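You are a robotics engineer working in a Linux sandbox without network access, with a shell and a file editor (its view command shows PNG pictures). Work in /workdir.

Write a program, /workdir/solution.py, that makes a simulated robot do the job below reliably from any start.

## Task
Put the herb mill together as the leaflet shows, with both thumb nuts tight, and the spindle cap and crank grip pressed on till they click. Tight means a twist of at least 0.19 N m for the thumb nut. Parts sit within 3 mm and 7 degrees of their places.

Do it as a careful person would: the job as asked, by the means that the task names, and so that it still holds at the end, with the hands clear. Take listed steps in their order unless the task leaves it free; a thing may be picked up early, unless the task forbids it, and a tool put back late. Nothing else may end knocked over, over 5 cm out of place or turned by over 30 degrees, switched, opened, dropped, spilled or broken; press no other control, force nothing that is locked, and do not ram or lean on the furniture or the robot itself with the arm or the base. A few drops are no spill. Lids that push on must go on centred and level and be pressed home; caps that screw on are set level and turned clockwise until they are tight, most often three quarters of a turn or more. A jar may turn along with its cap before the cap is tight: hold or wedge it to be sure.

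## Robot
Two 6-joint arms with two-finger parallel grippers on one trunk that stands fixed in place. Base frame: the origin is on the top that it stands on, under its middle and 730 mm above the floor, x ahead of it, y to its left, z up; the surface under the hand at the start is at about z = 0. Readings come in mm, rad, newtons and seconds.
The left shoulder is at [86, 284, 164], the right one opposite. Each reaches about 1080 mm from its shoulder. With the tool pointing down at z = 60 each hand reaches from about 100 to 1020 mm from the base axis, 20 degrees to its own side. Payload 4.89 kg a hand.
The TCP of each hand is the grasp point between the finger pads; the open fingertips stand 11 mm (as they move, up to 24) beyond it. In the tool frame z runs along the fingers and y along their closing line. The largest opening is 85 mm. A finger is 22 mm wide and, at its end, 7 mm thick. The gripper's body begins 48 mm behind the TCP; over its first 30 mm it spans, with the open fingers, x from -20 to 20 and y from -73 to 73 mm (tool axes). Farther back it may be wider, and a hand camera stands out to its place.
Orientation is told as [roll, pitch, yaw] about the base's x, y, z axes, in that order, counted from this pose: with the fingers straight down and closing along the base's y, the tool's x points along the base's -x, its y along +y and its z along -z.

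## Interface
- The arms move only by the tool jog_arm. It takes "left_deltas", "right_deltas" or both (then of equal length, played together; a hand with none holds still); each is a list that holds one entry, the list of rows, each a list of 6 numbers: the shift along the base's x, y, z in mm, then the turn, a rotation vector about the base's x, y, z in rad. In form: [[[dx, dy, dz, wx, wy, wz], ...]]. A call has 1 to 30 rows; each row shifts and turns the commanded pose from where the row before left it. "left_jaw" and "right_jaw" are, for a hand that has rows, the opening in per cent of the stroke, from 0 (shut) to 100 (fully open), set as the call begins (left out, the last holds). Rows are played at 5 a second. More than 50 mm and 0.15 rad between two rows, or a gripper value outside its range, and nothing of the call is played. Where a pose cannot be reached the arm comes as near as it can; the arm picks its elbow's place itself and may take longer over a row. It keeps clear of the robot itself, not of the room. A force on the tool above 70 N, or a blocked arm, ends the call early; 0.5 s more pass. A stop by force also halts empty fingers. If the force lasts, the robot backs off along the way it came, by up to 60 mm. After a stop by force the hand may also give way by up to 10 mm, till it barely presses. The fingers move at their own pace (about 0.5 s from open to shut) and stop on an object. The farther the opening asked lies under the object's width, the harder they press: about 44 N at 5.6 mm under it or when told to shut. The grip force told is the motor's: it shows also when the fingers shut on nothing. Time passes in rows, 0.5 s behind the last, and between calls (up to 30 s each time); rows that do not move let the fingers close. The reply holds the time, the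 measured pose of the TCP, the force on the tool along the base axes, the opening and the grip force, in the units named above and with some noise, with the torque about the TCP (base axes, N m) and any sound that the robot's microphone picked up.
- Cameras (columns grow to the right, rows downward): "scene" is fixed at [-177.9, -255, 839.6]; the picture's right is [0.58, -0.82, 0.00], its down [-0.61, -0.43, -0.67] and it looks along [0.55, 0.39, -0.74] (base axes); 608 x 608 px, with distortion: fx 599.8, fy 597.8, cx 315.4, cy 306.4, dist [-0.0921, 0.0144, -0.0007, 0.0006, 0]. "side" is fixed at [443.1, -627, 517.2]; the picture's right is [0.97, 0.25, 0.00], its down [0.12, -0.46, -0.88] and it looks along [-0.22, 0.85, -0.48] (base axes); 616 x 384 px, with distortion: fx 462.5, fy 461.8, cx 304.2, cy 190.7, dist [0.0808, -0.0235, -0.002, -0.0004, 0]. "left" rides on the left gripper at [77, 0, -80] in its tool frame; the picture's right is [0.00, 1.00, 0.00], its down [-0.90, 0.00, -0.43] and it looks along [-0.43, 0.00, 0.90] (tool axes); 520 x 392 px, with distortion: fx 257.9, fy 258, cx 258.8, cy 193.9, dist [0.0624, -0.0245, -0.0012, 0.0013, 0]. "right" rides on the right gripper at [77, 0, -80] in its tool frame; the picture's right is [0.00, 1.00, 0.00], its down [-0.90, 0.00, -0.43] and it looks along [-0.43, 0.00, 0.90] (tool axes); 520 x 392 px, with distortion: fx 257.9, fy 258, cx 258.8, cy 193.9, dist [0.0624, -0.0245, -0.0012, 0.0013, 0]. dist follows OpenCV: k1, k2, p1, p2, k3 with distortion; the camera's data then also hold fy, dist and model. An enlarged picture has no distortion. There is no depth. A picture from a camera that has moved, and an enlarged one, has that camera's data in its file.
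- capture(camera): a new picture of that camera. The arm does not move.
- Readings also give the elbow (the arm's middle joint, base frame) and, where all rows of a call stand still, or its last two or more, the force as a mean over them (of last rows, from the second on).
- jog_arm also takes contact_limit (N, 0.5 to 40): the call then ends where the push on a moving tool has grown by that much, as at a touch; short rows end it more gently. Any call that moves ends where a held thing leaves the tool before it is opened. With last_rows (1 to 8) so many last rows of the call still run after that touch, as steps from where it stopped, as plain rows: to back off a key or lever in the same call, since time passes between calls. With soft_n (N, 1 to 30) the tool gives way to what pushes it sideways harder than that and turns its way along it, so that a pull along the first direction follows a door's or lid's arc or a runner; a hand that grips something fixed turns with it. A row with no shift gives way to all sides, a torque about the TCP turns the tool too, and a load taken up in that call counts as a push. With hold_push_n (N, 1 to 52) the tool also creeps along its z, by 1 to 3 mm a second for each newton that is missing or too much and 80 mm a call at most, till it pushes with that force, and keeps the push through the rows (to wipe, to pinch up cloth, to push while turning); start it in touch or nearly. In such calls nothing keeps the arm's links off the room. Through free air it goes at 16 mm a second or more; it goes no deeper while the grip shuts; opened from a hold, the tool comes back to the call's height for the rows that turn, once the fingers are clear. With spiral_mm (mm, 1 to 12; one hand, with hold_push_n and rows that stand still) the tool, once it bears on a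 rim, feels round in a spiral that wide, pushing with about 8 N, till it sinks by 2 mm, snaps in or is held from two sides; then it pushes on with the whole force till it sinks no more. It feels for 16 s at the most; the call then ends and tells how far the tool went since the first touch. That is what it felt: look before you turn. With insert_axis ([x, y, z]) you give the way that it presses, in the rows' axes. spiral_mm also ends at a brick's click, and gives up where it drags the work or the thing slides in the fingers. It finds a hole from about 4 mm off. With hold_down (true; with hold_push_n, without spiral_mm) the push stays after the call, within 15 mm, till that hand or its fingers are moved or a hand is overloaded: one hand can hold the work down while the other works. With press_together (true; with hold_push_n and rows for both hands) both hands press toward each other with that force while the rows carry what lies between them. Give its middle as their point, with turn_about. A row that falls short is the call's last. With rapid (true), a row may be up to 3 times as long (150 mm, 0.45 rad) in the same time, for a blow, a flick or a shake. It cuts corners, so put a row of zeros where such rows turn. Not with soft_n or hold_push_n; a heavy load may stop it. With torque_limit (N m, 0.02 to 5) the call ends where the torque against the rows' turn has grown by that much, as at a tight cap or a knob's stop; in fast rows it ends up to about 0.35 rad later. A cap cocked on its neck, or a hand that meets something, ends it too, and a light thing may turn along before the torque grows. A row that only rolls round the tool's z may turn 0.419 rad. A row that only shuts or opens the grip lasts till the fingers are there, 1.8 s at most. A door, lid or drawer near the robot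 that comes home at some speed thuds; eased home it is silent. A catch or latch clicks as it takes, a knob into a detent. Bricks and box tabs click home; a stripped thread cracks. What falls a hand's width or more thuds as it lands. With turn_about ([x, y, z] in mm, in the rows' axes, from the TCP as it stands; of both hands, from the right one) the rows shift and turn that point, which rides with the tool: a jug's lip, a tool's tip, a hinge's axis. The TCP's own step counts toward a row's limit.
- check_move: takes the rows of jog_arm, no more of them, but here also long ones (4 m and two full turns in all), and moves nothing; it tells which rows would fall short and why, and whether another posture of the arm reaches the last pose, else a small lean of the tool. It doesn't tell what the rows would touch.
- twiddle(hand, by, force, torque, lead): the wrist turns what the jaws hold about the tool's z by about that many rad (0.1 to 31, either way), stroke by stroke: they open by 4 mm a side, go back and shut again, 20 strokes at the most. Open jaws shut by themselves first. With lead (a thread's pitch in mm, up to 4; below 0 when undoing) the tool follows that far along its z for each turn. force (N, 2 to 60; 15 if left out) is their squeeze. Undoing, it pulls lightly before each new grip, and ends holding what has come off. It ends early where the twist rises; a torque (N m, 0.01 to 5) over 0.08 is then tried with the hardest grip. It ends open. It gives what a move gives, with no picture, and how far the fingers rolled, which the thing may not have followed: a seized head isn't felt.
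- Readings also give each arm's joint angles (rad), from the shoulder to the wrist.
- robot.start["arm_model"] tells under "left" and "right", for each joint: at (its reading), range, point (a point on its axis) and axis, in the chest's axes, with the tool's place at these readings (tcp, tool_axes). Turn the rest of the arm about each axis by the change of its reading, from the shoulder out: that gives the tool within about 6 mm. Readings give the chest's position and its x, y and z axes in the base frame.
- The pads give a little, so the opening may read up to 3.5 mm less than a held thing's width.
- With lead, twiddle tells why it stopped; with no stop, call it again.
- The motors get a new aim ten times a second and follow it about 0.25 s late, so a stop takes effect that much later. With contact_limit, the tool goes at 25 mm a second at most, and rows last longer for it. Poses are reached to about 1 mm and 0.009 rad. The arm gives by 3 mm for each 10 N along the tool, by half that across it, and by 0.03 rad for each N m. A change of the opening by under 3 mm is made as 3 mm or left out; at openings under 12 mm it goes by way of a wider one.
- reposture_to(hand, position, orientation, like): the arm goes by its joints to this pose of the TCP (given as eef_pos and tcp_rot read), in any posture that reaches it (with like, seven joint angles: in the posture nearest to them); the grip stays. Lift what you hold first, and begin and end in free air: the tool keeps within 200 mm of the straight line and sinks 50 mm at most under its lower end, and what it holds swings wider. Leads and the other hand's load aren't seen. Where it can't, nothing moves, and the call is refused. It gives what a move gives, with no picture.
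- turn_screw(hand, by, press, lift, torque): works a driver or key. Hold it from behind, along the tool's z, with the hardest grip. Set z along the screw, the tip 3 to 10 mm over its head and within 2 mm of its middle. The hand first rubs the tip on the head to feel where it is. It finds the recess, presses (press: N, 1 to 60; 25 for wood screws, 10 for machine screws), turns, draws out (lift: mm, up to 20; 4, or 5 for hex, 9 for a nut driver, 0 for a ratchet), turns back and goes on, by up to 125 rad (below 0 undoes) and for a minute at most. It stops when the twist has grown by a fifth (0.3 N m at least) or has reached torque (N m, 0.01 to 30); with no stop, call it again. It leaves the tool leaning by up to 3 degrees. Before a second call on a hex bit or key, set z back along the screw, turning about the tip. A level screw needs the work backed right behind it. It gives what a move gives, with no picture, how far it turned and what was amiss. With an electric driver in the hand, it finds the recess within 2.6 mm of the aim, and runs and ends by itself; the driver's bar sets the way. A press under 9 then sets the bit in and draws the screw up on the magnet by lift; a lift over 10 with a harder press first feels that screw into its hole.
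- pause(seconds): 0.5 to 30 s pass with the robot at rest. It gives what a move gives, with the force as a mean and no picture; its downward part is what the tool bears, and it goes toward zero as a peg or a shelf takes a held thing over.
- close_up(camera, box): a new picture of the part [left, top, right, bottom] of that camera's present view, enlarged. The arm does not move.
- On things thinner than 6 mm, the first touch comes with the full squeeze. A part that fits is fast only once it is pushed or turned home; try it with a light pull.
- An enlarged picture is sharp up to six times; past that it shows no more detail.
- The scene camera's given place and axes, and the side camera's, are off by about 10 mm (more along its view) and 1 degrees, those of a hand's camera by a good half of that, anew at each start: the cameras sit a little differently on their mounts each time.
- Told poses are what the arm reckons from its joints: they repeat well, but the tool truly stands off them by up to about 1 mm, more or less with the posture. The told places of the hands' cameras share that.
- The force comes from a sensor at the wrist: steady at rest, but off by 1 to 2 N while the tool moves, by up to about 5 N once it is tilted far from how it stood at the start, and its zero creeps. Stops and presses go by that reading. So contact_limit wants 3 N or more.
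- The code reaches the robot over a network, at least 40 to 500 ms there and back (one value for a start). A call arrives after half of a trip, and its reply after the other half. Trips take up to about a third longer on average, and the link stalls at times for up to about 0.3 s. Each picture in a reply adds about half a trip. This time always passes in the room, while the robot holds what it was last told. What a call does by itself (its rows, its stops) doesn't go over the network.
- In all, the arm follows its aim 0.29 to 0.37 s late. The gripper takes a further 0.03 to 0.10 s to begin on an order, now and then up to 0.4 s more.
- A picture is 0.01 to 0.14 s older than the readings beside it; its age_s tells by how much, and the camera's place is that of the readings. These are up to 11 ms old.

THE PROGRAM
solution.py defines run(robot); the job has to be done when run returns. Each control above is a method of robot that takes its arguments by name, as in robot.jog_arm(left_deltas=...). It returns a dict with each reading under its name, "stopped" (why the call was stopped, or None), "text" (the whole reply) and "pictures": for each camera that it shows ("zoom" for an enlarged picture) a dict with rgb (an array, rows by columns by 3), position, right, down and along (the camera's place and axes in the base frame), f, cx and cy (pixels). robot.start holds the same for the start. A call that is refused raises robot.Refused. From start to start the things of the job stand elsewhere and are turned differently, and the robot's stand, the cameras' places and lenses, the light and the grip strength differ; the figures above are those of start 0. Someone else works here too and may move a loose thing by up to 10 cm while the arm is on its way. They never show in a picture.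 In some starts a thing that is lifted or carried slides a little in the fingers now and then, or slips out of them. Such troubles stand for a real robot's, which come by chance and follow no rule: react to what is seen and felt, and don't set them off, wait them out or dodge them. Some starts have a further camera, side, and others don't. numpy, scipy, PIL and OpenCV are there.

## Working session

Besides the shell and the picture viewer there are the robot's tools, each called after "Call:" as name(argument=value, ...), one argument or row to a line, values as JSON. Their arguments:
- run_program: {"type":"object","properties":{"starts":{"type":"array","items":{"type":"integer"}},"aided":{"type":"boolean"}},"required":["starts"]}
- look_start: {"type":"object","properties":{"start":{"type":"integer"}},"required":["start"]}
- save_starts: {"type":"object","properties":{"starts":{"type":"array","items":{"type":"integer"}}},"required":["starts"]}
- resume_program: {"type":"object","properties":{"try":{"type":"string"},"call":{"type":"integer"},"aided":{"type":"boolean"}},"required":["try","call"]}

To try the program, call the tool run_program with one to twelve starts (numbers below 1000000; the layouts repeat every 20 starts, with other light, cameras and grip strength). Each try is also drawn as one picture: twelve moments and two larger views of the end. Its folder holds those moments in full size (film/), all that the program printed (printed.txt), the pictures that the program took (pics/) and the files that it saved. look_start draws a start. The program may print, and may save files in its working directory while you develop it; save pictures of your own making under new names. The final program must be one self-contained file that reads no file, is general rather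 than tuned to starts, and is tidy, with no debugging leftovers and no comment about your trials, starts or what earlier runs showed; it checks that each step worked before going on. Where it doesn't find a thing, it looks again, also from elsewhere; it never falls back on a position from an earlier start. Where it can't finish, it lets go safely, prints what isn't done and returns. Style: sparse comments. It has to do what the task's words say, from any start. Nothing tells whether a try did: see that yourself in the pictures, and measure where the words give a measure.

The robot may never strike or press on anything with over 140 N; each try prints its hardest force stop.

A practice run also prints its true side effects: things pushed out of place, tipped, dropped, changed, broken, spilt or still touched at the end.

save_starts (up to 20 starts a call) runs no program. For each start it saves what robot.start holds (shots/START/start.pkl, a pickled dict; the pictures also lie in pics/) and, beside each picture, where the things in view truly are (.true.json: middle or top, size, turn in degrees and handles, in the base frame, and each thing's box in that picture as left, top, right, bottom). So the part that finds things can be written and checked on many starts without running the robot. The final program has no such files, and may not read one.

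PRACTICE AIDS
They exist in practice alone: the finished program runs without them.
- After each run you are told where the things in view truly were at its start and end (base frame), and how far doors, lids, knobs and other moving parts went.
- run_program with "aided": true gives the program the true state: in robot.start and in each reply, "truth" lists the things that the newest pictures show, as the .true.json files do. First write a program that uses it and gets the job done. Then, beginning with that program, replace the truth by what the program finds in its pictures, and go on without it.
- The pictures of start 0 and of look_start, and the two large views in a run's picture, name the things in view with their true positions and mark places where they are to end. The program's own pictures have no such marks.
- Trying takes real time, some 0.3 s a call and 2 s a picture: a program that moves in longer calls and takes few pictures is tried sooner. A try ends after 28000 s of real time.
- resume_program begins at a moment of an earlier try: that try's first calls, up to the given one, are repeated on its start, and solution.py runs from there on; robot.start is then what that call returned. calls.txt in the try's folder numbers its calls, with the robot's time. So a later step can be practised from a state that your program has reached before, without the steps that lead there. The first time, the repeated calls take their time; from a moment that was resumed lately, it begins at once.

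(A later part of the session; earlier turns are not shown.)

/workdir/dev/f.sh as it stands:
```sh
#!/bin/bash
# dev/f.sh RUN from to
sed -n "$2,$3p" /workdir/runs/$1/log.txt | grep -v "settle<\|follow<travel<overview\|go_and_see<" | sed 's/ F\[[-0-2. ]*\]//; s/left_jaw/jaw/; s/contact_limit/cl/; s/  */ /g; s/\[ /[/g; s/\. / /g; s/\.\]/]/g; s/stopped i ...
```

Call:
run_program(
  starts=[21,22,53,29,11,12,14,35,56,17,38,19],
  aided=true,
)

```text
start 21: the program ran to its end; ended at 1148 s after 737 calls; force stops 0; side effects: none; picture: runs/031_start21/film.png
truly, at the start (base frame, mm): mill housing middle [403.0, 105.0, 52.0], turned -153.0 degrees; catch drawer middle [363.0, 389.0, 19.0], turned -97.0 degrees; spindle middle [427.0, 273.0, 59.0], turned -111.0 degrees; burr spring middle [199.0, 95.0, 6.0], turned 28.0 degrees; cone burr middle [484.0, 371.0, 10.0], turned 135.0 degrees; ring burr middle [148.0, 287.0, 15.0], turned -17.0 degrees; hopper middle [342.0, -85.0, 21.0], turned 145.0 degrees; crank middle [189.0, 19.0, 10.0], turned 101.0 degrees; thumb nut middle [361.0, -190.0, 11.0], turned 9.0 degrees; thumb nut middle [133.0, 15.0, 11.0], turned 131.0 degrees; spindle cap middle [483.0, -103.0, 8.0], turned 54.0 degrees; crank grip middle [566.0, -166.0, 16.0], turned -122.0 degrees; spindle stand middle [427.0, 273.0, 15.0], turned -111.0 degrees; leaflet middle [625.0, 81.0, 133.0], turned -92.0 degrees; cornflower tea packet middle [460.0, -272.0, 10.0], turned -90.0 degrees; marigold tea packet middle [360.0, -272.0, 10.0], turned -90.0 degrees
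truly, at the end (base frame, mm): mill housing middle [404.0, 104.0, 52.0], turned -153.0 degrees; catch drawer middle [402.0, 110.0, 29.0], turned -153.0 degrees; spindle middle [409.0, 92.0, 103.0], turned -148.0 degrees; burr spring middle [410.0, 93.0, 72.0], turned 19.0 degrees; cone burr middle [409.0, 93.0, 88.0], turned 87.0 degrees; ring burr middle [409.0, 93.0, 75.0], turned -22.0 degrees; hopper middle [410.0, 92.0, 111.0], turned -153.0 degrees; crank middle [380.0, 74.0, 144.0], turned -148.0 degrees; thumb nut middle [354.0, 65.0, 105.0], turned 10.0 degrees; thumb nut middle [464.0, 122.0, 105.0], turned 89.0 degrees; spindle cap middle [409.0, 92.0, 156.0], turned 51.0 degrees; crank grip middle [349.0, 54.0, 153.0], turned -180.0 degrees; spindle stand middle [427.0, 273.0, 15.0], turned -111.0 degrees; leaflet middle [625.0, 81.0, 133.0], turned -92.0 degrees; cornflower tea packet middle [460.0, -272.0, 10.0], turned -90.0 degrees; marigold tea packet middle [360.0, -272.0, 10.0], turned -90.0 degrees
truly, parts that move: cream mailer left back ear turns from 90 (shut) to 0 (open) degrees: 0 at the start, 0 to 0 on the way, 0 at the end; cream mailer back wall turns from 90 (shut) to 0 (open) degrees: -0 at the start, -0 to -0 on the way, -0 at the end; cream mailer left outer wall turns from 90 (shut) to 0 (open) degrees: -0 at the start, -0 to -0 on the way, -0 at the end; cream mailer left inner wall turns from 90 (shut) to 0 (open) degrees: 0 at the start, 0 to 0 on the way, 0 at the end; cream mailer left lid wing turns from 90 (shut) to 0 (open) degrees: 0 at the start, 0 to 0 on the way, 0 at the end
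The nut took a twist of 0.30 N m.
The nut took a twist of 0.31 N m.
The herb mill is together.

start 22: the program ran to its end; ended at 1174 s after 647 calls; force stops 0; side effects: none; picture: runs/031_start22/film.png
truly, at the start (base frame, mm): mill housing middle [274.0, 108.0, 52.0], turned 27.0 degrees; catch drawer middle [311.0, 356.0, 19.0], turned -116.0 degrees; spindle middle [428.0, 149.0, 59.0], turned -101.0 degrees; burr spring middle [479.0, 423.0, 6.0], turned -150.0 degrees; cone burr middle [294.0, -55.0, 10.0], turned 125.0 degrees; ring burr middle [386.0, 257.0, 15.0], turned 75.0 degrees; hopper middle [443.0, -77.0, 21.0], turned 92.0 degrees; crank middle [154.0, -112.0, 10.0], turned 85.0 degrees; thumb nut middle [312.0, 245.0, 11.0], turned 164.0 degrees; thumb nut middle [378.0, -96.0, 11.0], turned -107.0 degrees; spindle cap middle [103.0, -31.0, 8.0], turned -46.0 degrees; crank grip middle [458.0, 38.0, 16.0], turned -54.0 degrees; spindle stand middle [428.0, 149.0, 15.0], turned -101.0 degrees; leaflet middle [628.0, 100.0, 133.0], turned -90.0 degrees; cornflower tea packet middle [460.0, -272.0, 10.0], turned -90.0 degrees; marigold tea packet middle [360.0, -272.0, 10.0], turned -90.0 degrees
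truly, at the end (base frame, mm): mill housing middle [309.0, 96.0, 52.0], turned 34.0 degrees; catch drawer middle [312.0, 91.0, 29.0], turned 34.0 degrees; spindle middle [302.0, 107.0, 103.0], turned -146.0 degrees; burr spring middle [303.0, 106.0, 72.0], turned -153.0 degrees; cone burr middle [302.0, 106.0, 88.0], turned 131.0 degrees; ring burr middle [303.0, 107.0, 75.0], turned 80.0 degrees; hopper middle [301.0, 106.0, 111.0], turned 34.0 degrees; crank middle [331.0, 126.0, 144.0], turned 34.0 degrees; thumb nut middle [353.0, 142.0, 105.0], turned 99.0 degrees; thumb nut middle [251.0, 72.0, 105.0], turned 173.0 degrees; spindle cap middle [302.0, 107.0, 156.0], turned -41.0 degrees; crank grip middle [361.0, 146.0, 153.0], turned -49.0 degrees; spindle stand middle [428.0, 149.0, 15.0], turned -101.0 degrees; leaflet middle [628.0, 100.0, 133.0], turned -90.0 degrees; cornflower tea packet middle [460.0, -272.0, 10.0], turned -90.0 degrees; marigold tea packet middle [360.0, -272.0, 10.0], turned -90.0 degrees
truly, parts that move: cream mailer left back ear turns from 90 (shut) to 0 (open) degrees: 0 at the start, 0 to 0 on the way, 0 at the end; cream mailer back wall turns from 90 (shut) to 0 (open) degrees: -0 at the start, -0 to -0 on the way, -0 at the end; cream mailer left outer wall turns from 90 (shut) to 0 (open) degrees: -0 at the start, -0 to -0 on the way, -0 at the end; cream mailer left inner wall turns from 90 (shut) to 0 (open) degrees: 0 at the start, 0 to 0 on the way, 0 at the end
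Trying again: the cap is no longer where it was
The nut took a twist of 0.32 N m.
The nut took a twist of 0.25 N m.
The herb mill is together.

start 53: the program ran to its end; ended at 1327 s after 660 calls; force stops 0; side effects: none; picture: runs/031_start53/film.png
truly, at the start (base frame, mm): mill housing middle [142.0, 128.0, 52.0], turned 167.0 degrees; catch drawer middle [186.0, 268.0, 19.0], turned 94.0 degrees; spindle middle [381.0, 314.0, 59.0], turned -71.0 degrees; burr spring middle [318.0, -26.0, 6.0], turned 132.0 degrees; cone burr middle [285.0, 456.0, 10.0], turned -45.0 degrees; ring burr middle [212.0, 425.0, 15.0], turned 138.0 degrees; hopper middle [478.0, -152.0, 21.0], turned -92.0 degrees; crank middle [407.0, 77.0, 10.0], turned -135.0 degrees; thumb nut middle [385.0, -138.0, 11.0], turned 74.0 degrees; thumb nut middle [404.0, -13.0, 11.0], turned -16.0 degrees; spindle cap middle [233.0, -172.0, 8.0], turned 3.0 degrees; crank grip middle [458.0, -27.0, 16.0], turned -130.0 degrees; cornflower tea packet middle [460.0, -272.0, 10.0], turned -90.0 degrees; leaflet middle [631.0, 109.0, 133.0], turned -90.0 degrees; marigold tea packet middle [360.0, -272.0, 10.0], turned -90.0 degrees; spindle stand middle [381.0, 314.0, 15.0], turned -71.0 degrees
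truly, at the end (base frame, mm): mill housing middle [269.0, 3.0, 52.0], turned 158.0 degrees; catch drawer middle [271.0, 8.0, 29.0], turned 158.0 degrees; spindle middle [263.0, -8.0, 103.0], turned -112.0 degrees; cone burr middle [263.0, -8.0, 88.0], turned -45.0 degrees; ring burr middle [264.0, -8.0, 75.0], turned 146.0 degrees; hopper middle [263.0, -8.0, 111.0], turned -22.0 degrees; crank middle [230.0, 5.0, 143.0], turned 158.0 degrees; thumb nut middle [206.0, 15.0, 105.0], turned -8.0 degrees; thumb nut middle [321.0, -32.0, 105.0], turned -49.0 degrees; spindle cap middle [262.0, -8.0, 156.0], turned -5.0 degrees; crank grip middle [196.0, 19.0, 152.0], turned -137.0 degrees; cornflower tea packet middle [460.0, -272.0, 10.0], turned -90.0 degrees; leaflet middle [631.0, 109.0, 133.0], turned -90.0 degrees; marigold tea packet middle [360.0, -272.0, 10.0], turned -90.0 degrees; spindle stand middle [381.0, 314.0, 15.0], turned -71.0 degrees; cream mailer left lid wing middle [497.0, -437.0, 2.0], turned to 0.0 degrees (shut 90.0, open 0.0)
truly, parts that move: cream mailer left back ear turns from 90 (shut) to 0 (open) degrees: 0 at the start, 0 to 0 on the way, 0 at the end; cream mailer back wall turns from 90 (shut) to 0 (open) degrees: -0 at the start, -0 to -0 on the way, -0 at the end; cream mailer left outer wall turns from 90 (shut) to 0 (open) degrees: -0 at the start, -0 to -0 on the way, -0 at the end; cream mailer left inner wall turns from 90 (shut) to 0 (open) degrees: 0 at the start, 0 to 0 on the way, 0 at the end; cream mailer left wall top turns from 90 (shut) to 0 (open) degrees: 0 at the start, 0 to 0 on the way, 0 at the end; cream mailer left lid wing turns from 90 (shut) to 0 (open) degrees: 0 at the start, 0 to 0 on the way, 0 at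 the end
Trying again: it did not check out
The nut took a twist of 0.33 N m.
The nut took a twist of 0.30 N m.
The herb mill is together.

start 29: the program ran to its end; ended at 1027 s after 580 calls; force stops 0; side effects: none; picture: runs/031_start29/film.png
truly, at the start (base frame, mm): mill housing middle [413.0, 74.0, 52.0], turned 157.0 degrees; catch drawer middle [212.0, 394.0, 19.0], turned -45.0 degrees; spindle middle [359.0, 292.0, 59.0], turned -125.0 degrees; burr spring middle [180.0, 221.0, 6.0], turned 178.0 degrees; cone burr middle [251.0, 191.0, 10.0], turned -168.0 degrees; ring burr middle [500.0, 427.0, 15.0], turned -87.0 degrees; hopper middle [567.0, -183.0, 21.0], turned -14.0 degrees; crank middle [154.0, -155.0, 10.0], turned -160.0 degrees; thumb nut middle [371.0, -121.0, 11.0], turned 66.0 degrees; thumb nut middle [295.0, -196.0, 11.0], turned 13.0 degrees; spindle cap middle [380.0, -60.0, 8.0], turned -149.0 degrees; crank grip middle [238.0, 59.0, 16.0], turned -17.0 degrees; leaflet middle [633.0, 120.0, 133.0], turned -90.0 degrees; cornflower tea packet middle [460.0, -272.0, 10.0], turned -90.0 degrees; marigold tea packet middle [360.0, -272.0, 10.0], turned -90.0 degrees; cream mailer left lid wing middle [497.0, -437.0, 2.0], turned to 0.0 degrees (shut 90.0, open 0.0)
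truly, at the end (base frame, mm): mill housing middle [413.0, 74.0, 52.0], turned 157.0 degrees; catch drawer middle [414.0, 80.0, 29.0], turned 157.0 degrees; spindle middle [407.0, 63.0, 103.0], turned -113.0 degrees; burr spring middle [407.0, 63.0, 72.0], turned -167.0 degrees; cone burr middle [408.0, 63.0, 88.0], turned -173.0 degrees; ring burr middle [408.0, 63.0, 75.0], turned -80.0 degrees; hopper middle [407.0, 62.0, 111.0], turned -23.0 degrees; crank middle [375.0, 76.0, 143.0], turned 157.0 degrees; thumb nut middle [465.0, 38.0, 105.0], turned 63.0 degrees; thumb nut middle [351.0, 87.0, 105.0], turned 8.0 degrees; spindle cap middle [406.0, 63.0, 156.0], turned -142.0 degrees; crank grip middle [341.0, 90.0, 153.0], turned -5.0 degrees; leaflet middle [633.0, 120.0, 133.0], turned -90.0 degrees; cornflower tea packet middle [460.0, -272.0, 10.0], turned -90.0 degrees; marigold tea packet middle [360.0, -272.0, 10.0], turned -90.0 degrees; cream mailer left lid wing middle [497.0, -437.0, 2.0], turned to 0.0 degrees (shut 90.0, open 0.0)
truly, parts that move: cream mailer left lid wing turns from 90 (shut) to 0 (open) degrees: 0 at the start, 0 to 0 on the way, 0 at the end; cream mailer left back ear turns from 90 (shut) to 0 (open) degrees: 0 at the start, 0 to 0 on the way, 0 at the end; cream mailer back wall turns from 90 (shut) to 0 (open) degrees: -0 at the start, -0 to -0 on the way, -0 at the end; cream mailer left outer wall turns from 90 (shut) to 0 (open) degrees: -0 at the start, -0 to -0 on the way, -0 at the end; cream mailer left inner wall turns from 90 (shut) to 0 (open) degrees: 0 at the start, 0 to 0 on the way, 0 at the end; cream mailer left wall top turns from 90 (shut) to 0 (open) degrees: 0 at the start, 0 to 0 on the way, 0 at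 the end
The nut took a twist of 0.38 N m.
The nut took a twist of 0.30 N m.
The herb mill is together.

start 11: the program ran to its end; ended at 1091 s after 869 calls; force stops 0; side effects: none; picture: runs/031_start11/film.png
truly, at the start (base frame, mm): mill housing middle [350.0, 109.0, 52.0], turned -16.0 degrees; catch drawer middle [193.0, 387.0, 19.0], turned -92.0 degrees; spindle middle [411.0, 244.0, 59.0], turned -80.0 degrees; burr spring middle [155.0, 222.0, 6.0], turned -103.0 degrees; cone burr middle [228.0, -48.0, 10.0], turned 125.0 degrees; ring burr middle [371.0, 401.0, 15.0], turned -153.0 degrees; hopper middle [373.0, -174.0, 21.0], turned 22.0 degrees; crank middle [179.0, 70.0, 10.0], turned -174.0 degrees; thumb nut middle [389.0, -35.0, 11.0], turned 150.0 degrees; thumb nut middle [475.0, -44.0, 11.0], turned 87.0 degrees; spindle cap middle [337.0, -22.0, 8.0], turned 115.0 degrees; crank grip middle [94.0, -53.0, 16.0], turned 128.0 degrees; leaflet middle [610.0, 98.0, 133.0], turned -89.0 degrees; spindle stand middle [411.0, 244.0, 15.0], turned -80.0 degrees; leaflet middle [681.0, -540.0, 148.0], turned -90.0 degrees; cornflower tea packet middle [460.0, -272.0, 10.0], turned -90.0 degrees
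truly, at the end (base frame, mm): mill housing middle [359.0, 114.0, 52.0], turned -21.0 degrees; catch drawer middle [356.0, 109.0, 29.0], turned -21.0 degrees; spindle middle [363.0, 125.0, 103.0], turned -105.0 degrees; burr spring middle [350.0, 121.0, 65.0], turned -161.0 degrees; cone burr middle [228.0, -48.0, 10.0], turned 125.0 degrees; ring burr middle [349.0, 350.0, 15.0], turned -153.0 degrees; hopper middle [373.0, -174.0, 21.0], turned 22.0 degrees; crank middle [165.0, 50.0, 10.0], turned -180.0 degrees; thumb nut middle [389.0, -35.0, 11.0], turned 150.0 degrees; thumb nut middle [475.0, -44.0, 11.0], turned 87.0 degrees; spindle cap middle [320.0, -70.0, 8.0], turned 115.0 degrees; crank grip middle [200.0, -130.0, 16.0], turned 128.0 degrees; leaflet middle [610.0, 98.0, 133.0], turned -89.0 degrees; spindle stand middle [410.0, 244.0, 15.0], turned -80.0 degrees; leaflet middle [681.0, -540.0, 148.0], turned -90.0 degrees; cornflower tea packet middle [460.0, -272.0, 10.0], turned -90.0 degrees
truly, parts that move: cream mailer left back ear turns from 90 (shut) to 0 (open) degrees: 0 at the start, 0 to 0 on the way, 0 at the end; cream mailer back wall turns from 90 (shut) to 0 (open) degrees: -0 at the start, -0 to -0 on the way, -0 at the end; cream mailer left lid wing turns from 90 (shut) to 0 (open) degrees: 0 at the start, 0 to 0 on the way, 0 at the end; cream mailer lid turns from 90 (shut) to 0 (open) degrees: -0 at the start, -0 to -0 on the way, -0 at the end; cream mailer left outer wall turns from 90 (shut) to 0 (open) degrees: -0 at the start, -0 to -0 on the way, -0 at the end; cream mailer left inner wall turns from 90 (shut) to 0 (open) degrees: 0 at the start, 0 to 0 on the way, 0 at the end; cream mailer left wall top turns from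 90 (shut) to 0 (open) degrees: 0 at the start, 0 to 0 on the way, 0 at the end
Trying again: the drawer has shifted in the fingers
Trying again: the housing is nowhere to be seen
Trying again: the fingers did not close on the spring
Trying again: the spring is nowhere to be seen
Trying again: the left hand did not get through
Trying again: the left hand did not get through
Trying again: the spring is nowhere to be seen
Stopped while fitting the spring: the spring is nowhere to be seen. Not done: fitting the spring, fitting the cone, fitting the ring, fitting the hopper, fitting the nut, fitting the nut, fitting the crank, fitting the grip, fitting the cap

start 12: the program ran to its end; ended at 975 s after 585 calls; force stops 0; side effects: none; picture: runs/031_start12/film.png
truly, at the start (base frame, mm): mill housing middle [333.0, 85.0, 52.0], turned -74.0 degrees; catch drawer middle [189.0, 320.0, 19.0], turned -158.0 degrees; spindle middle [473.0, 260.0, 59.0], turned -119.0 degrees; burr spring middle [489.0, 434.0, 6.0], turned 35.0 degrees; cone burr middle [458.0, 144.0, 10.0], turned -89.0 degrees; ring burr middle [117.0, 147.0, 15.0], turned 92.0 degrees; hopper middle [478.0, -31.0, 21.0], turned -97.0 degrees; crank middle [272.0, -122.0, 10.0], turned 162.0 degrees; thumb nut middle [160.0, -149.0, 11.0], turned 114.0 degrees; thumb nut middle [392.0, -177.0, 11.0], turned 53.0 degrees; spindle cap middle [175.0, 47.0, 8.0], turned 19.0 degrees; crank grip middle [199.0, -36.0, 16.0], turned 64.0 degrees; leaflet middle [635.0, 79.0, 133.0], turned -90.0 degrees; spindle stand middle [473.0, 260.0, 15.0], turned -119.0 degrees; cornflower tea packet middle [460.0, -272.0, 10.0], turned -90.0 degrees; marigold tea packet middle [360.0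, -272.0, 10.0], turned -90.0 degrees
truly, at the end (base frame, mm): mill housing middle [333.0, 86.0, 52.0], turned -74.0 degrees; catch drawer middle [328.0, 85.0, 29.0], turned -74.0 degrees; spindle middle [345.0, 89.0, 103.0], turned -75.0 degrees; burr spring middle [345.0, 90.0, 72.0], turned 18.0 degrees; cone burr middle [345.0, 90.0, 88.0], turned -95.0 degrees; ring burr middle [346.0, 90.0, 75.0], turned 95.0 degrees; hopper middle [345.0, 89.0, 111.0], turned -74.0 degrees; crank middle [354.0, 55.0, 144.0], turned -75.0 degrees; thumb nut middle [328.0, 149.0, 105.0], turned 131.0 degrees; thumb nut middle [362.0, 30.0, 105.0], turned -36.0 degrees; spindle cap middle [345.0, 88.0, 156.0], turned 20.0 degrees; crank grip middle [364.0, 20.0, 153.0], turned 65.0 degrees; leaflet middle [635.0, 79.0, 133.0], turned -90.0 degrees; spindle stand middle [473.0, 260.0, 15.0], turned -119.0 degrees; cornflower tea packet middle [460.0, -272.0, 10.0], turned -90.0 degrees; marigold tea packet middle [360.0, -272.0, 10.0], turned -90.0 degrees
truly, parts that move: cream mailer left back ear turns from 90 (shut) to 0 (open) degrees: 0 at the start, 0 to 0 on the way, 0 at the end; cream mailer back wall turns from 90 (shut) to 0 (open) degrees: -0 at the start, -0 to -0 on the way, -0 at the end; cream mailer left outer wall turns from 90 (shut) to 0 (open) degrees: -0 at the start, -0 to -0 on the way, -0 at the end; cream mailer left inner wall turns from 90 (shut) to 0 (open) degrees: 0 at the start, 0 to 0 on the way, 0 at the end
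The nut took a twist of 0.31 N m.
The nut took a twist of 0.36 N m.
The herb mill is together.

start 14: the program ran to its end; ended at 1104 s after 633 calls; force stops 0; side effects: none; picture: runs/031_start14/film.png
truly, at the start (base frame, mm): mill housing middle [374.0, 90.0, 52.0], turned 34.0 degrees; catch drawer middle [523.0, 421.0, 19.0], turned 50.0 degrees; spindle middle [412.0, 307.0, 59.0], turned -74.0 degrees; burr spring middle [228.0, 230.0, 6.0], turned 126.0 degrees; cone burr middle [136.0, 187.0, 10.0], turned -163.0 degrees; ring burr middle [322.0, 345.0, 15.0], turned -21.0 degrees; hopper middle [394.0, -114.0, 21.0], turned 79.0 degrees; crank middle [117.0, -6.0, 10.0], turned 132.0 degrees; thumb nut middle [227.0, -140.0, 11.0], turned -45.0 degrees; thumb nut middle [157.0, -137.0, 11.0], turned 33.0 degrees; spindle cap middle [218.0, 129.0, 8.0], turned -89.0 degrees; crank grip middle [219.0, -71.0, 16.0], turned 158.0 degrees; spindle stand middle [412.0, 307.0, 15.0], turned -74.0 degrees; cornflower tea packet middle [460.0, -272.0, 10.0], turned -90.0 degrees; leaflet middle [629.0, 100.0, 133.0], turned -90.0 degrees; marigold tea packet middle [360.0, -272.0, 10.0], turned -90.0 degrees
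truly, at the end (base frame, mm): mill housing middle [372.0, 92.0, 52.0], turned 34.0 degrees; catch drawer middle [375.0, 88.0, 29.0], turned 34.0 degrees; spindle middle [366.0, 103.0, 103.0], turned -57.0 degrees; burr spring middle [365.0, 103.0, 72.0], turned 122.0 degrees; cone burr middle [365.0, 103.0, 88.0], turned -169.0 degrees; ring burr middle [365.0, 102.0, 75.0], turned -17.0 degrees; hopper middle [365.0, 103.0, 111.0], turned 34.0 degrees; crank middle [395.0, 123.0, 143.0], turned 34.0 degrees; thumb nut middle [417.0, 137.0, 105.0], turned -34.0 degrees; thumb nut middle [314.0, 68.0, 105.0], turned 56.0 degrees; spindle cap middle [366.0, 104.0, 156.0], turned -84.0 degrees; crank grip middle [425.0, 143.0, 153.0], turned 161.0 degrees; spindle stand middle [412.0, 307.0, 15.0], turned -74.0 degrees; cornflower tea packet middle [460.0, -272.0, 10.0], turned -90.0 degrees; leaflet middle [629.0, 100.0, 133.0], turned -90.0 degrees; marigold tea packet middle [360.0, -272.0, 10.0], turned -90.0 degrees
truly, parts that move: cream mailer left back ear turns from 90 (shut) to 0 (open) degrees: 0 at the start, 0 to 0 on the way, 0 at the end; cream mailer back wall turns from 90 (shut) to 0 (open) degrees: -0 at the start, -0 to -0 on the way, -0 at the end; cream mailer left outer wall turns from 90 (shut) to 0 (open) degrees: -0 at the start, -0 to -0 on the way, -0 at the end; cream mailer left inner wall turns from 90 (shut) to 0 (open) degrees: 0 at the start, 0 to 0 on the way, 0 at the end
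The nut took a twist of 0.31 N m.
The nut took a twist of 0.30 N m.
Trying again: the crank has shifted in the fingers
The herb mill is together.

start 35: the program ran to its end; ended at 1204 s after 682 calls; force stops 0; side effects: none; picture: runs/031_start35/film.png
truly, at the start (base frame, mm): mill housing middle [389.0, 19.0, 52.0], turned -175.0 degrees; catch drawer middle [334.0, 326.0, 19.0], turned -166.0 degrees; spindle middle [533.0, 251.0, 59.0], turned -75.0 degrees; cone burr middle [640.0, 316.0, 10.0], turned 171.0 degrees; ring burr middle [216.0, 267.0, 15.0], turned -130.0 degrees; hopper middle [439.0, -154.0, 21.0], turned -70.0 degrees; crank middle [172.0, -21.0, 10.0], turned 58.0 degrees; thumb nut middle [96.0, -122.0, 11.0], turned 123.0 degrees; thumb nut middle [239.0, -14.0, 11.0], turned -57.0 degrees; spindle cap middle [246.0, 87.0, 8.0], turned 105.0 degrees; crank grip middle [179.0, -166.0, 16.0], turned -17.0 degrees; cornflower tea packet middle [460.0, -272.0, 10.0], turned -90.0 degrees; leaflet middle [681.0, -540.0, 148.0], turned -90.0 degrees; cream mailer left lid wing middle [497.0, -437.0, 2.0], turned to 0.0 degrees (shut 90.0, open 0.0); spindle stand middle [533.0, 251.0, 15.0], turned -75.0 degrees; cream mailer left back ear middle [411.0, -425.0, 2.0], turned to 0.0 degrees (shut 90.0, open 0.0)
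truly, at the end (base frame, mm): mill housing middle [388.0, 20.0, 52.0], turned -175.0 degrees; catch drawer middle [387.0, 25.0, 29.0], turned -175.0 degrees; spindle middle [389.0, 8.0, 103.0], turned -85.0 degrees; cone burr middle [389.0, 8.0, 88.0], turned 165.0 degrees; ring burr middle [389.0, 7.0, 75.0], turned -126.0 degrees; hopper middle [389.0, 8.0, 111.0], turned 5.0 degrees; crank middle [354.0, 5.0, 144.0], turned -175.0 degrees; thumb nut middle [451.0, 12.0, 105.0], turned 79.0 degrees; thumb nut middle [327.0, 2.0, 105.0], turned -84.0 degrees; spindle cap middle [388.0, 8.0, 156.0], turned 110.0 degrees; crank grip middle [318.0, 1.0, 153.0], turned -25.0 degrees; cornflower tea packet middle [460.0, -272.0, 10.0], turned -90.0 degrees; leaflet middle [681.0, -540.0, 148.0], turned -90.0 degrees; cream mailer left lid wing middle [497.0, -437.0, 2.0], turned to 0.0 degrees (shut 90.0, open 0.0); spindle stand middle [533.0, 251.0, 15.0], turned -75.0 degrees; cream mailer left back ear middle [411.0, -425.0, 2.0], turned to 0.0 degrees (shut 90.0, open 0.0)
truly, parts that move: cream mailer left lid wing turns from 90 (shut) to 0 (open) degrees: 0 at the start, 0 to 0 on the way, 0 at the end; cream mailer left back ear turns from 90 (shut) to 0 (open) degrees: 0 at the start, 0 to 0 on the way, 0 at the end; cream mailer back wall turns from 90 (shut) to 0 (open) degrees: -0 at the start, -0 to -0 on the way, -0 at the end; cream mailer left outer wall turns from 90 (shut) to 0 (open) degrees: -0 at the start, -0 to -0 on the way, -0 at the end; cream mailer left wall top turns from 90 (shut) to 0 (open) degrees: 0 at the start, 0 to 0 on the way, 0 at the end; cream mailer left inner wall turns from 90 (shut) to 0 (open) degrees: 0 at the start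, 0 to 0 on the way, 0 at the end
The nut took a twist of 0.33 N m.
The nut took a twist of 0.29 N m.
Trying again: it did not check out
Trying again: it did not check out
The herb mill is together.

start 56: the program ran to its end; ended at 926 s after 594 calls; force stops 0; side effects: none; picture: runs/031_start56/film.png
truly, at the start (base frame, mm): mill housing middle [386.0, 161.0, 52.0], turned -90.0 degrees; catch drawer middle [236.0, 187.0, 19.0], turned -138.0 degrees; spindle middle [410.0, 289.0, 59.0], turned -77.0 degrees; burr spring middle [178.0, 45.0, 6.0], turned -15.0 degrees; cone burr middle [376.0, 381.0, 10.0], turned -162.0 degrees; ring burr middle [304.0, 379.0, 15.0], turned -53.0 degrees; hopper middle [379.0, 10.0, 21.0], turned -19.0 degrees; crank middle [100.0, 61.0, 10.0], turned 118.0 degrees; thumb nut middle [153.0, -22.0, 11.0], turned -44.0 degrees; thumb nut middle [209.0, -25.0, 11.0], turned 112.0 degrees; spindle cap middle [168.0, -133.0, 8.0], turned 12.0 degrees; crank grip middle [395.0, -117.0, 16.0], turned 121.0 degrees; leaflet middle [625.0, 50.0, 133.0], turned -89.0 degrees; cornflower tea packet middle [460.0, -222.0, 10.0], turned -90.0 degrees; spindle stand middle [410.0, 289.0, 15.0], turned -77.0 degrees; marigold tea packet middle [360.0, -222.0, 10.0], turned -90.0 degrees
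truly, at the end (base frame, mm): mill housing middle [386.0, 161.0, 52.0], turned -90.0 degrees; catch drawer middle [380.0, 160.0, 29.0], turned -90.0 degrees; spindle middle [399.0, 160.0, 103.0], turned -90.0 degrees; burr spring middle [399.0, 160.0, 72.0], turned -15.0 degrees; cone burr middle [399.0, 161.0, 88.0], turned -169.0 degrees; ring burr middle [399.0, 160.0, 75.0], turned -53.0 degrees; hopper middle [399.0, 161.0, 111.0], turned -90.0 degrees; crank middle [399.0, 125.0, 144.0], turned -90.0 degrees; thumb nut middle [398.0, 223.0, 105.0], turned -60.0 degrees; thumb nut middle [398.0, 99.0, 105.0], turned 108.0 degrees; spindle cap middle [399.0, 159.0, 156.0], turned 12.0 degrees; crank grip middle [400.0, 89.0, 153.0], turned 123.0 degrees; leaflet middle [625.0, 50.0, 133.0], turned -89.0 degrees; cornflower tea packet middle [460.0, -222.0, 10.0], turned -90.0 degrees; spindle stand middle [410.0, 289.0, 15.0], turned -77.0 degrees; marigold tea packet middle [360.0, -222.0, 10.0], turned -90.0 degrees
truly, parts that move: cream mailer back wall turns from 90 (shut) to 0 (open) degrees: -0 at the start, -0 to -0 on the way, -0 at the end; cream mailer left back ear turns from 90 (shut) to 0 (open) degrees: 0 at the start, 0 to 0 on the way, 0 at the end; cream mailer lid turns from 90 (shut) to 0 (open) degrees: -0 at the start, -0 to -0 on the way, -0 at the end; cream mailer left inner wall turns from 90 (shut) to 0 (open) degrees: 0 at the start, 0 to 0 on the way, 0 at the end; cream mailer left wall top turns from 90 (shut) to 0 (open) degrees: 0 at the start, 0 to 0 on the way, 0 at the end
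The nut took a twist of 0.33 N m.
The nut took a twist of 0.31 N m.
The herb mill is together.

start 17: the program ran to its end; ended at 1174 s after 639 calls; force stops 0; side effects: none; picture: runs/031_start17/film.png
truly, at the start (base frame, mm): mill housing middle [314.0, 170.0, 52.0], turned -92.0 degrees; catch drawer middle [353.0, 513.0, 19.0], turned 84.0 degrees; spindle middle [405.0, 310.0, 59.0], turned -91.0 degrees; burr spring middle [289.0, 365.0, 6.0], turned -23.0 degrees; cone burr middle [84.0, 245.0, 10.0], turned -98.0 degrees; ring burr middle [468.0, 419.0, 15.0], turned 101.0 degrees; hopper middle [367.0, -84.0, 21.0], turned -155.0 degrees; crank middle [134.0, 54.0, 10.0], turned -57.0 degrees; thumb nut middle [212.0, 8.0, 11.0], turned -172.0 degrees; thumb nut middle [196.0, 237.0, 11.0], turned -18.0 degrees; spindle cap middle [260.0, -51.0, 8.0], turned -74.0 degrees; crank grip middle [166.0, -44.0, 16.0], turned -94.0 degrees; leaflet middle [572.0, 155.0, 133.0], turned -89.0 degrees; spindle stand middle [405.0, 310.0, 15.0], turned -91.0 degrees; cornflower tea packet middle [410.0, -222.0, 10.0], turned -90.0 degrees; marigold tea packet middle [310.0, -222.0, 10.0], turned -90.0 degrees
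truly, at the end (base frame, mm): mill housing middle [315.0, 171.0, 52.0], turned -93.0 degrees; catch drawer middle [310.0, 171.0, 29.0], turned -93.0 degrees; spindle middle [328.0, 170.0, 103.0], turned -92.0 degrees; burr spring middle [328.0, 171.0, 72.0], turned -67.0 degrees; cone burr middle [328.0, 171.0, 88.0], turned 68.0 degrees; ring burr middle [327.0, 171.0, 75.0], turned 99.0 degrees; hopper middle [328.0, 170.0, 111.0], turned -93.0 degrees; crank middle [326.0, 135.0, 144.0], turned -92.0 degrees; thumb nut middle [325.0, 109.0, 105.0], turned 114.0 degrees; thumb nut middle [330.0, 233.0, 105.0], turned 0.0 degrees; spindle cap middle [328.0, 169.0, 156.0], turned -76.0 degrees; crank grip middle [325.0, 99.0, 153.0], turned -96.0 degrees; leaflet middle [572.0, 155.0, 133.0], turned -89.0 degrees; spindle stand middle [405.0, 310.0, 15.0], turned -91.0 degrees; cornflower tea packet middle [410.0, -222.0, 10.0], turned -90.0 degrees; marigold tea packet middle [310.0, -222.0, 10.0], turned -90.0 degrees
truly, parts that move: cream mailer back wall turns from 90 (shut) to 0 (open) degrees: -0 at the start, -0 to -0 on the way, -0 at the end; cream mailer lid turns from 90 (shut) to 0 (open) degrees: -0 at the start, -0 to -0 on the way, -0 at the end; cream mailer left back ear turns from 90 (shut) to 0 (open) degrees: 0 at the start, 0 to 0 on the way, 0 at the end; cream mailer left inner wall turns from 90 (shut) to 0 (open) degrees: 0 at the start, 0 to 0 on the way, 0 at the end; cream mailer left lid wing turns from 90 (shut) to 0 (open) degrees: 0 at the start, 0 to 0 on the way, 0 at the end
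The nut took a twist of 0.21 N m.
The nut took a twist of 0.21 N m.
The herb mill is together.

start 38: the program ran to its end; ended at 27 s after 28 calls; force stops 0; side effects: none; picture: runs/031_start38/film.png
truly, at the start (base frame, mm): mill housing middle [191.0, 237.0, 52.0], turned 20.0 degrees; catch drawer middle [280.0, 432.0, 19.0], turned -89.0 degrees; spindle middle [416.0, 350.0, 59.0], turned -74.0 degrees; burr spring middle [452.0, 523.0, 6.0], turned -65.0 degrees; cone burr middle [310.0, 562.0, 10.0], turned 158.0 degrees; ring burr middle [369.0, 226.0, 15.0], turned 108.0 degrees; hopper middle [156.0, 21.0, 21.0], turned -31.0 degrees; crank middle [310.0, 70.0, 10.0], turned -139.0 degrees; thumb nut middle [413.0, 15.0, 11.0], turned -95.0 degrees; thumb nut middle [179.0, 117.0, 11.0], turned -177.0 degrees; spindle cap middle [439.0, 189.0, 8.0], turned 113.0 degrees; crank grip middle [408.0, 63.0, 16.0], turned -34.0 degrees; leaflet middle [633.0, 201.0, 133.0], turned -90.0 degrees; spindle stand middle [416.0, 350.0, 15.0], turned -74.0 degrees; cornflower tea packet middle [460.0, -172.0, 10.0], turned -90.0 degrees; marigold tea packet middle [360.0, -172.0, 10.0], turned -90.0 degrees
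truly, at the end (base frame, mm): mill housing middle [191.0, 237.0, 52.0], turned 20.0 degrees; catch drawer middle [280.0, 432.0, 19.0], turned -89.0 degrees; spindle middle [416.0, 350.0, 59.0], turned -74.0 degrees; burr spring middle [452.0, 523.0, 6.0], turned -65.0 degrees; cone burr middle [310.0, 562.0, 10.0], turned 158.0 degrees; ring burr middle [369.0, 226.0, 15.0], turned 108.0 degrees; hopper middle [156.0, 21.0, 21.0], turned -31.0 degrees; crank middle [310.0, 70.0, 10.0], turned -139.0 degrees; thumb nut middle [413.0, 15.0, 11.0], turned -95.0 degrees; thumb nut middle [179.0, 117.0, 11.0], turned -177.0 degrees; spindle cap middle [439.0, 189.0, 8.0], turned 113.0 degrees; crank grip middle [408.0, 63.0, 16.0], turned -34.0 degrees; leaflet middle [633.0, 201.0, 133.0], turned -90.0 degrees; spindle stand middle [416.0, 350.0, 15.0], turned -74.0 degrees; cornflower tea packet middle [460.0, -172.0, 10.0], turned -90.0 degrees; marigold tea packet middle [360.0, -172.0, 10.0], turned -90.0 degrees
Stopped while looking over the table: the cameras do not show the room clearly. Not done: looking over the table, making room, fitting the drawer, fitting the spindle, fitting the spring, fitting the cone, fitting the ring, fitting the hopper, fitting the nut, fitting the nut, fitting the crank, fitting the grip, fitting the cap

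start 19: the program ran to its end; ended at 1106 s after 602 calls; force stops 0; side effects: none; picture: runs/031_start19/film.png
truly, at the start (base frame, mm): mill housing middle [241.0, 189.0, 52.0], turned -37.0 degrees; catch drawer middle [303.0, 347.0, 19.0], turned 88.0 degrees; spindle middle [463.0, 376.0, 59.0], turned -98.0 degrees; burr spring middle [237.0, 53.0, 6.0], turned 55.0 degrees; cone burr middle [302.0, 551.0, 10.0], turned -84.0 degrees; ring burr middle [353.0, 450.0, 15.0], turned 34.0 degrees; hopper middle [423.0, 136.0, 21.0], turned -76.0 degrees; crank middle [297.0, -14.0, 10.0], turned 145.0 degrees; thumb nut middle [103.0, 72.0, 11.0], turned -86.0 degrees; thumb nut middle [316.0, -105.0, 11.0], turned 71.0 degrees; spindle cap middle [506.0, 0.0, 8.0], turned -14.0 degrees; crank grip middle [436.0, -37.0, 16.0], turned 70.0 degrees; spindle stand middle [463.0, 376.0, 15.0], turned -98.0 degrees; cornflower tea packet middle [460.0, -172.0, 10.0], turned -90.0 degrees; leaflet middle [634.0, 235.0, 133.0], turned -90.0 degrees; marigold tea packet middle [360.0, -172.0, 10.0], turned -90.0 degrees
truly, at the end (base frame, mm): mill housing middle [242.0, 191.0, 52.0], turned -37.0 degrees; catch drawer middle [239.0, 186.0, 29.0], turned -37.0 degrees; spindle middle [249.0, 201.0, 103.0], turned -126.0 degrees; burr spring middle [249.0, 201.0, 72.0], turned 45.0 degrees; cone burr middle [249.0, 201.0, 88.0], turned -120.0 degrees; ring burr middle [249.0, 201.0, 75.0], turned 110.0 degrees; hopper middle [249.0, 201.0, 111.0], turned -38.0 degrees; crank middle [277.0, 181.0, 145.0], turned -36.0 degrees; thumb nut middle [299.0, 164.0, 105.0], turned -109.0 degrees; thumb nut middle [200.0, 238.0, 105.0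], turned 96.0 degrees; spindle cap middle [250.0, 201.0, 156.0], turned -20.0 degrees; crank grip middle [306.0, 159.0, 155.0], turned 73.0 degrees; spindle stand middle [463.0, 376.0, 15.0], turned -98.0 degrees; cornflower tea packet middle [460.0, -172.0, 10.0], turned -90.0 degrees; leaflet middle [634.0, 235.0, 133.0], turned -90.0 degrees; marigold tea packet middle [360.0, -172.0, 10.0], turned -90.0 degrees
truly, parts that move: cream mailer back wall turns from 90 (shut) to 0 (open) degrees: -0 at the start, -0 to -0 on the way, -0 at the end; cream mailer lid turns from 90 (shut) to 0 (open) degrees: -0 at the start, -0 to -0 on the way, -0 at the end; cream mailer left back ear turns from 90 (shut) to 0 (open) degrees: 0 at the start, 0 to 0 on the way, 0 at the end; cream mailer left inner wall turns from 90 (shut) to 0 (open) degrees: 0 at the start, 0 to 0 on the way, 0 at the end
The nut took a twist of 0.30 N m.
The nut took a twist of 0.26 N m.
The herb mill is together.
```

```bash
cd /workdir; grep -n "==\|!!\|   ->" runs/031_start11/log.txt | head -60 | tr '\n' ';'; echo; cat runs/031_start38/log.txt | grep -v TRUTH | cut -c1-150 | head -20; ls runs/031_start38/pics | head -20
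```

```text
19:== survey ;64:== clear_site ;71:== choose_site ;72:   -> [ 0.  0.  0.  0.  0. -0.];76:== bring_out ring;85:== set_down ;95:== bring_out crank;107:== set_down ;117:== bring_out drawer;126:== set_down ;134:!! bring_out: the drawer has shifted in the fingers;135:!! clear_site: the drawer has shifted in the fingers;137:== clear_site ;144:== choose_site ;145:   -> [ 0.  0.  0.  0.  0. -0.];149:== bring_out drawer;158:== set_down ;168:== bring_out cap;177:== set_down ;187:== bring_out spring;200:== set_down ;210:== bring_out grip;219:== set_down ;226:== slide_in drawer;261:== is_seated drawer;269:   -> True;270:== slip_on spindle;294:== is_seated spindle;302:   -> True;303:== slip_on spring;336:== is_seated spring;345:== sweep ;373:== sweep ;400:!! is_seated: the housing is nowhere to be seen;402:== slip_on spring;406:== bring_out spring;416:!! bring_out: the fingers did not close on the spring;417:!! slip_on: the fingers did not close on the spring;419:== slip_on spring;429:== sweep ;459:== sweep ;488:!! slip_on: the spring is nowhere to be seen;490:== slip_on spring;495:!! slip_on: the left hand did not get through;497:== slip_on spring;502:!! slip_on: the left hand did not get through;504:== slip_on spring;522:== sweep ;552:== sweep ;581:!! slip_on: the spring is nowhere to be seen;583:== stand_clear ;
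#1 t1 calibrate<measure_room<run l [309.8 468.2 364.6] [ 0. -0.  0.] w85.1 g0 F[ 0. -0. -0.]  left_jaw=100 
#3 t3 calibrate<measure_room<run r [466.6  85.8 319.3] [0. 0. 0.] w85.1 g0 F[0. 0. 0.]  right_jaw=100 
#7 t6 measure_room<run<run l [279.7 467.7 394.6] [ 0. -0.  0.] w85.1 g0 F[-0.  1. -1.]   
#8 t8 measure_room<run<run r [436.3  85.7 349.6] [0. 0. 0.] w85.1 g0 F[ 0.  0. -0.]   
#9 t9 calibrate<measure_room<run l [279.7 467.7 394.7] [ 0. -0.  0.] w85.1 g0 F[-0.  1. -1.]  left_jaw=100 
#11 t11 calibrate<measure_room<run r [436.4  85.7 349.6] [0. 0. 0.] w85.1 g0 F[-0.  0. -0.]  right_jaw=100 
#15 t14 measure_room<run<run l [249.7 467.2 424.7] [ 0. -0.  0.] w85.1 g0 F[-0.  0. -0.]   
#16 t15 measure_room<run<run r [406.7  85.1 379.5] [0. 0. 0.] w85.1 g0 F[ 0.  0. -0.]   
#17 t16 calibrate<measure_room<run l [249.8 467.3 424.7] [ 0. -0.  0.] w85.1 g0 F[-0.  0. -0.]  left_jaw=100 
#19 t18 calibrate<measure_room<run r [406.8  85.1 379.4] [0. 0. 0.] w85.1 g0 F[ 0.  1. -0.]  right_jaw=100 
#23 t21 measure_room<run<run l [219.9 468.3 454.8] [ 0. -0.  0.] w85.1 g0 F[ 0.  0. -1.]   
#24 t23 measure_room<run<run r [376.5  86.  409. ] [0. 0. 0.] w85.1 g0 F[-0.  0. -1.]   
== stand_clear 
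#26 t25 follow<travel<stand_clear l [310.3 468.  364.4] [0. 0. 0.] w85.1 g0 F[-1.  0. -0.]  left_jaw=100 
#28 t27 follow<travel<stand_clear r [466.6  85.8 318.9] [0. 0. 0.] w85.1 g0 F[-0.  0.  0.]  right_jaw=100 
real 38 cpu 4
000_left.json
000_left.png
000_right.json
000_right.png
000_scene.json
000_scene.png
000_side.json
000_side.png
002_zoom.json
002_zoom.png
004_zoom.json
004_zoom.png
005_zoom.json
005_zoom.png
006_zoom.json
006_zoom.png
011_zoom.json
011_zoom.png
013_zoom.json
013_zoom.png
```

```bash
cd /workdir && dev/f.sh 031_start11 303 344 190; python3 - <<'EOF'
import cv2,numpy as np
d='runs/031_start38/pics/'
ims=[cv2.imread(d+f) for f in ('002_zoom.png','004_zoom.png','005_zoom.png','006_zoom.png')]
ims=[cv2.resize(i,(520,392)) for i in ims]
cv2.imwrite('v/m.png',np.vstack([np.hstack(ims[:2]),np.hstack(ims[2:])]))
EOF
```

```text
== slip_on spring
#255 t371 follow<travel<go_and_see l [277.7 116 64.1] [0 0 5] w85.0 g0 jaw=100 
 fit80 inspect<see spring q0.66 d[2.1 0.2 0 0 0 0 ] at [202.7 108.4 0 ] yaw -44.8
#259 t375 follow<take<lift l [202.4 108.8 47.1] [-0 -0 0] w30.8 g0 jaw=36.2 
 TRUTH housing [359.0, 114.0, 52.0] yaw -21.0 tilt 0 z [0.0, 104.0]
 TRUTH drawer [356.0, 108.0, 29.0] yaw -21.0 tilt 0 z [10.0, 48.0]
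 TRUTH spindle [364.0, 125.0, 103.0] yaw -108.0 tilt 0 z [48.0, 157.0]
 fit81 take<lift spring q0.84 d[-0.1 0.8 0 0 0 0 ] at [203.2 109 0 ] yaw -44.8
#261 t377 take<lift<fetch l [202.6 108.8 26.4] [-0 -0 0] w30.8 g0 cl=7 
#262 t379 set_opening<take<lift l [202.5 108.8 26.3] [-0 -0 0] w14.8 g27 jaw=0 
#263 t380 rise<lift<fetch l [202.5 108.8 66.3] [-0 -0 0] w14.8 g27 
 TRUTH spring [202.0, 109.0, 46.0] yaw -146.0 tilt 1 z [40.0, 52.0]
 fit82 check_hold<lift spring q0.38 d[0 -0 -0.1 -0 0 -0 ] at [202.4 108.9 40 ] yaw -44.6
 fit83 check_hold<lift spring q0.52 d[-0 0 11 -0 0 -0] at [202.4 108.9 41.1] yaw -44.6
#266 t384 follow<travel<approach l [354 122.5 188.1] [0 -0 -2] w14.8 g27 
 TRUTH spring [354.0, 122.0, 168.0] yaw -148.0 tilt 1 z [162.0, 174.0]
 fit84 check_hold<approach spring q0.48 d[-0 0 0 0 0 0] at [354 122.5 162.9] yaw -46.5
 fit85 check_hold<approach spring q0.51 d[-0 0 9.5 0 0 0 ] at [354 122.5 162.4] yaw -46.5
 fit86 approach<slip_on housing q0.37 d[4.4 4.6 0 0 0 -1.6] at [359.4 125.1 0 ] yaw -18.0
#272 t392 lower<slip_on<fit l [354.2 121.9 162 ] [0 -0 -2] w14.0 g27 cl=4  TOUCH
 TRUTH spindle [365.0, 125.0, 103.0] yaw -112.0 tilt 1 z [48.0, 157.0]
 TRUTH spring [354.0, 122.0, 142.0] yaw -159.0 tilt 8 z [135.0, 149.0]
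#273 t411 lower<slip_on<fit l [352.3 122.3 91.5] [0 0 -0] w14.0 g28 F[-1 0 4] hold_push_n=6 spiral_mm=3 the left tool went since the first touch: [-1.8, 0.4, -69.5]
 TRUTH spindle [366.0, 125.0, 103.0] yaw -106.0 tilt 3 z [48.0, 157.0]
 TRUTH spring [352.0, 122.0, 72.0] yaw -158.0 tilt 10 z [64.0, 79.0]
#274 t413 set_opening<let_go<slip_on l [352.2 122.3 91.5] [0 0 -0] w26.5 g0 jaw=30.6 
 TRUTH spring [349.0, 120.0, 65.0] yaw 168.0 tilt 64 z [54.0, 76.0]
#275 t415 rise<slip_on<fit l [352.6 122.4 119.9] [0 0 -0] w26.5 g0 
 TRUTH spindle [363.0, 125.0, 103.0] yaw -105.0 tilt 0 z [48.0, 157.0]
== is_seated spring
#277 t416 follow<travel<go_and_see l [367.7 122.2 144.8] [0 0 -0] w85.0 g0 jaw=100 
#281 t420 follow<travel<go_and_see l [399.1 121.4 175.7] [-0 20 -0] w85.0 g0 jaw=100 
 fit87 measure_mill<is_seated housing q0.35 d[6 4.2 0 0 0 -2.5] at [360.8 124.2 0 ] yaw -19.0
#286 t427 overview<find<measure_mill l [354.7 85.7 194.2] [0 25 -90] w85.0 g0 
 candidates housing 0.19@431,181 0.19@316,-7 0.17@432,120 0.12@503,236
```

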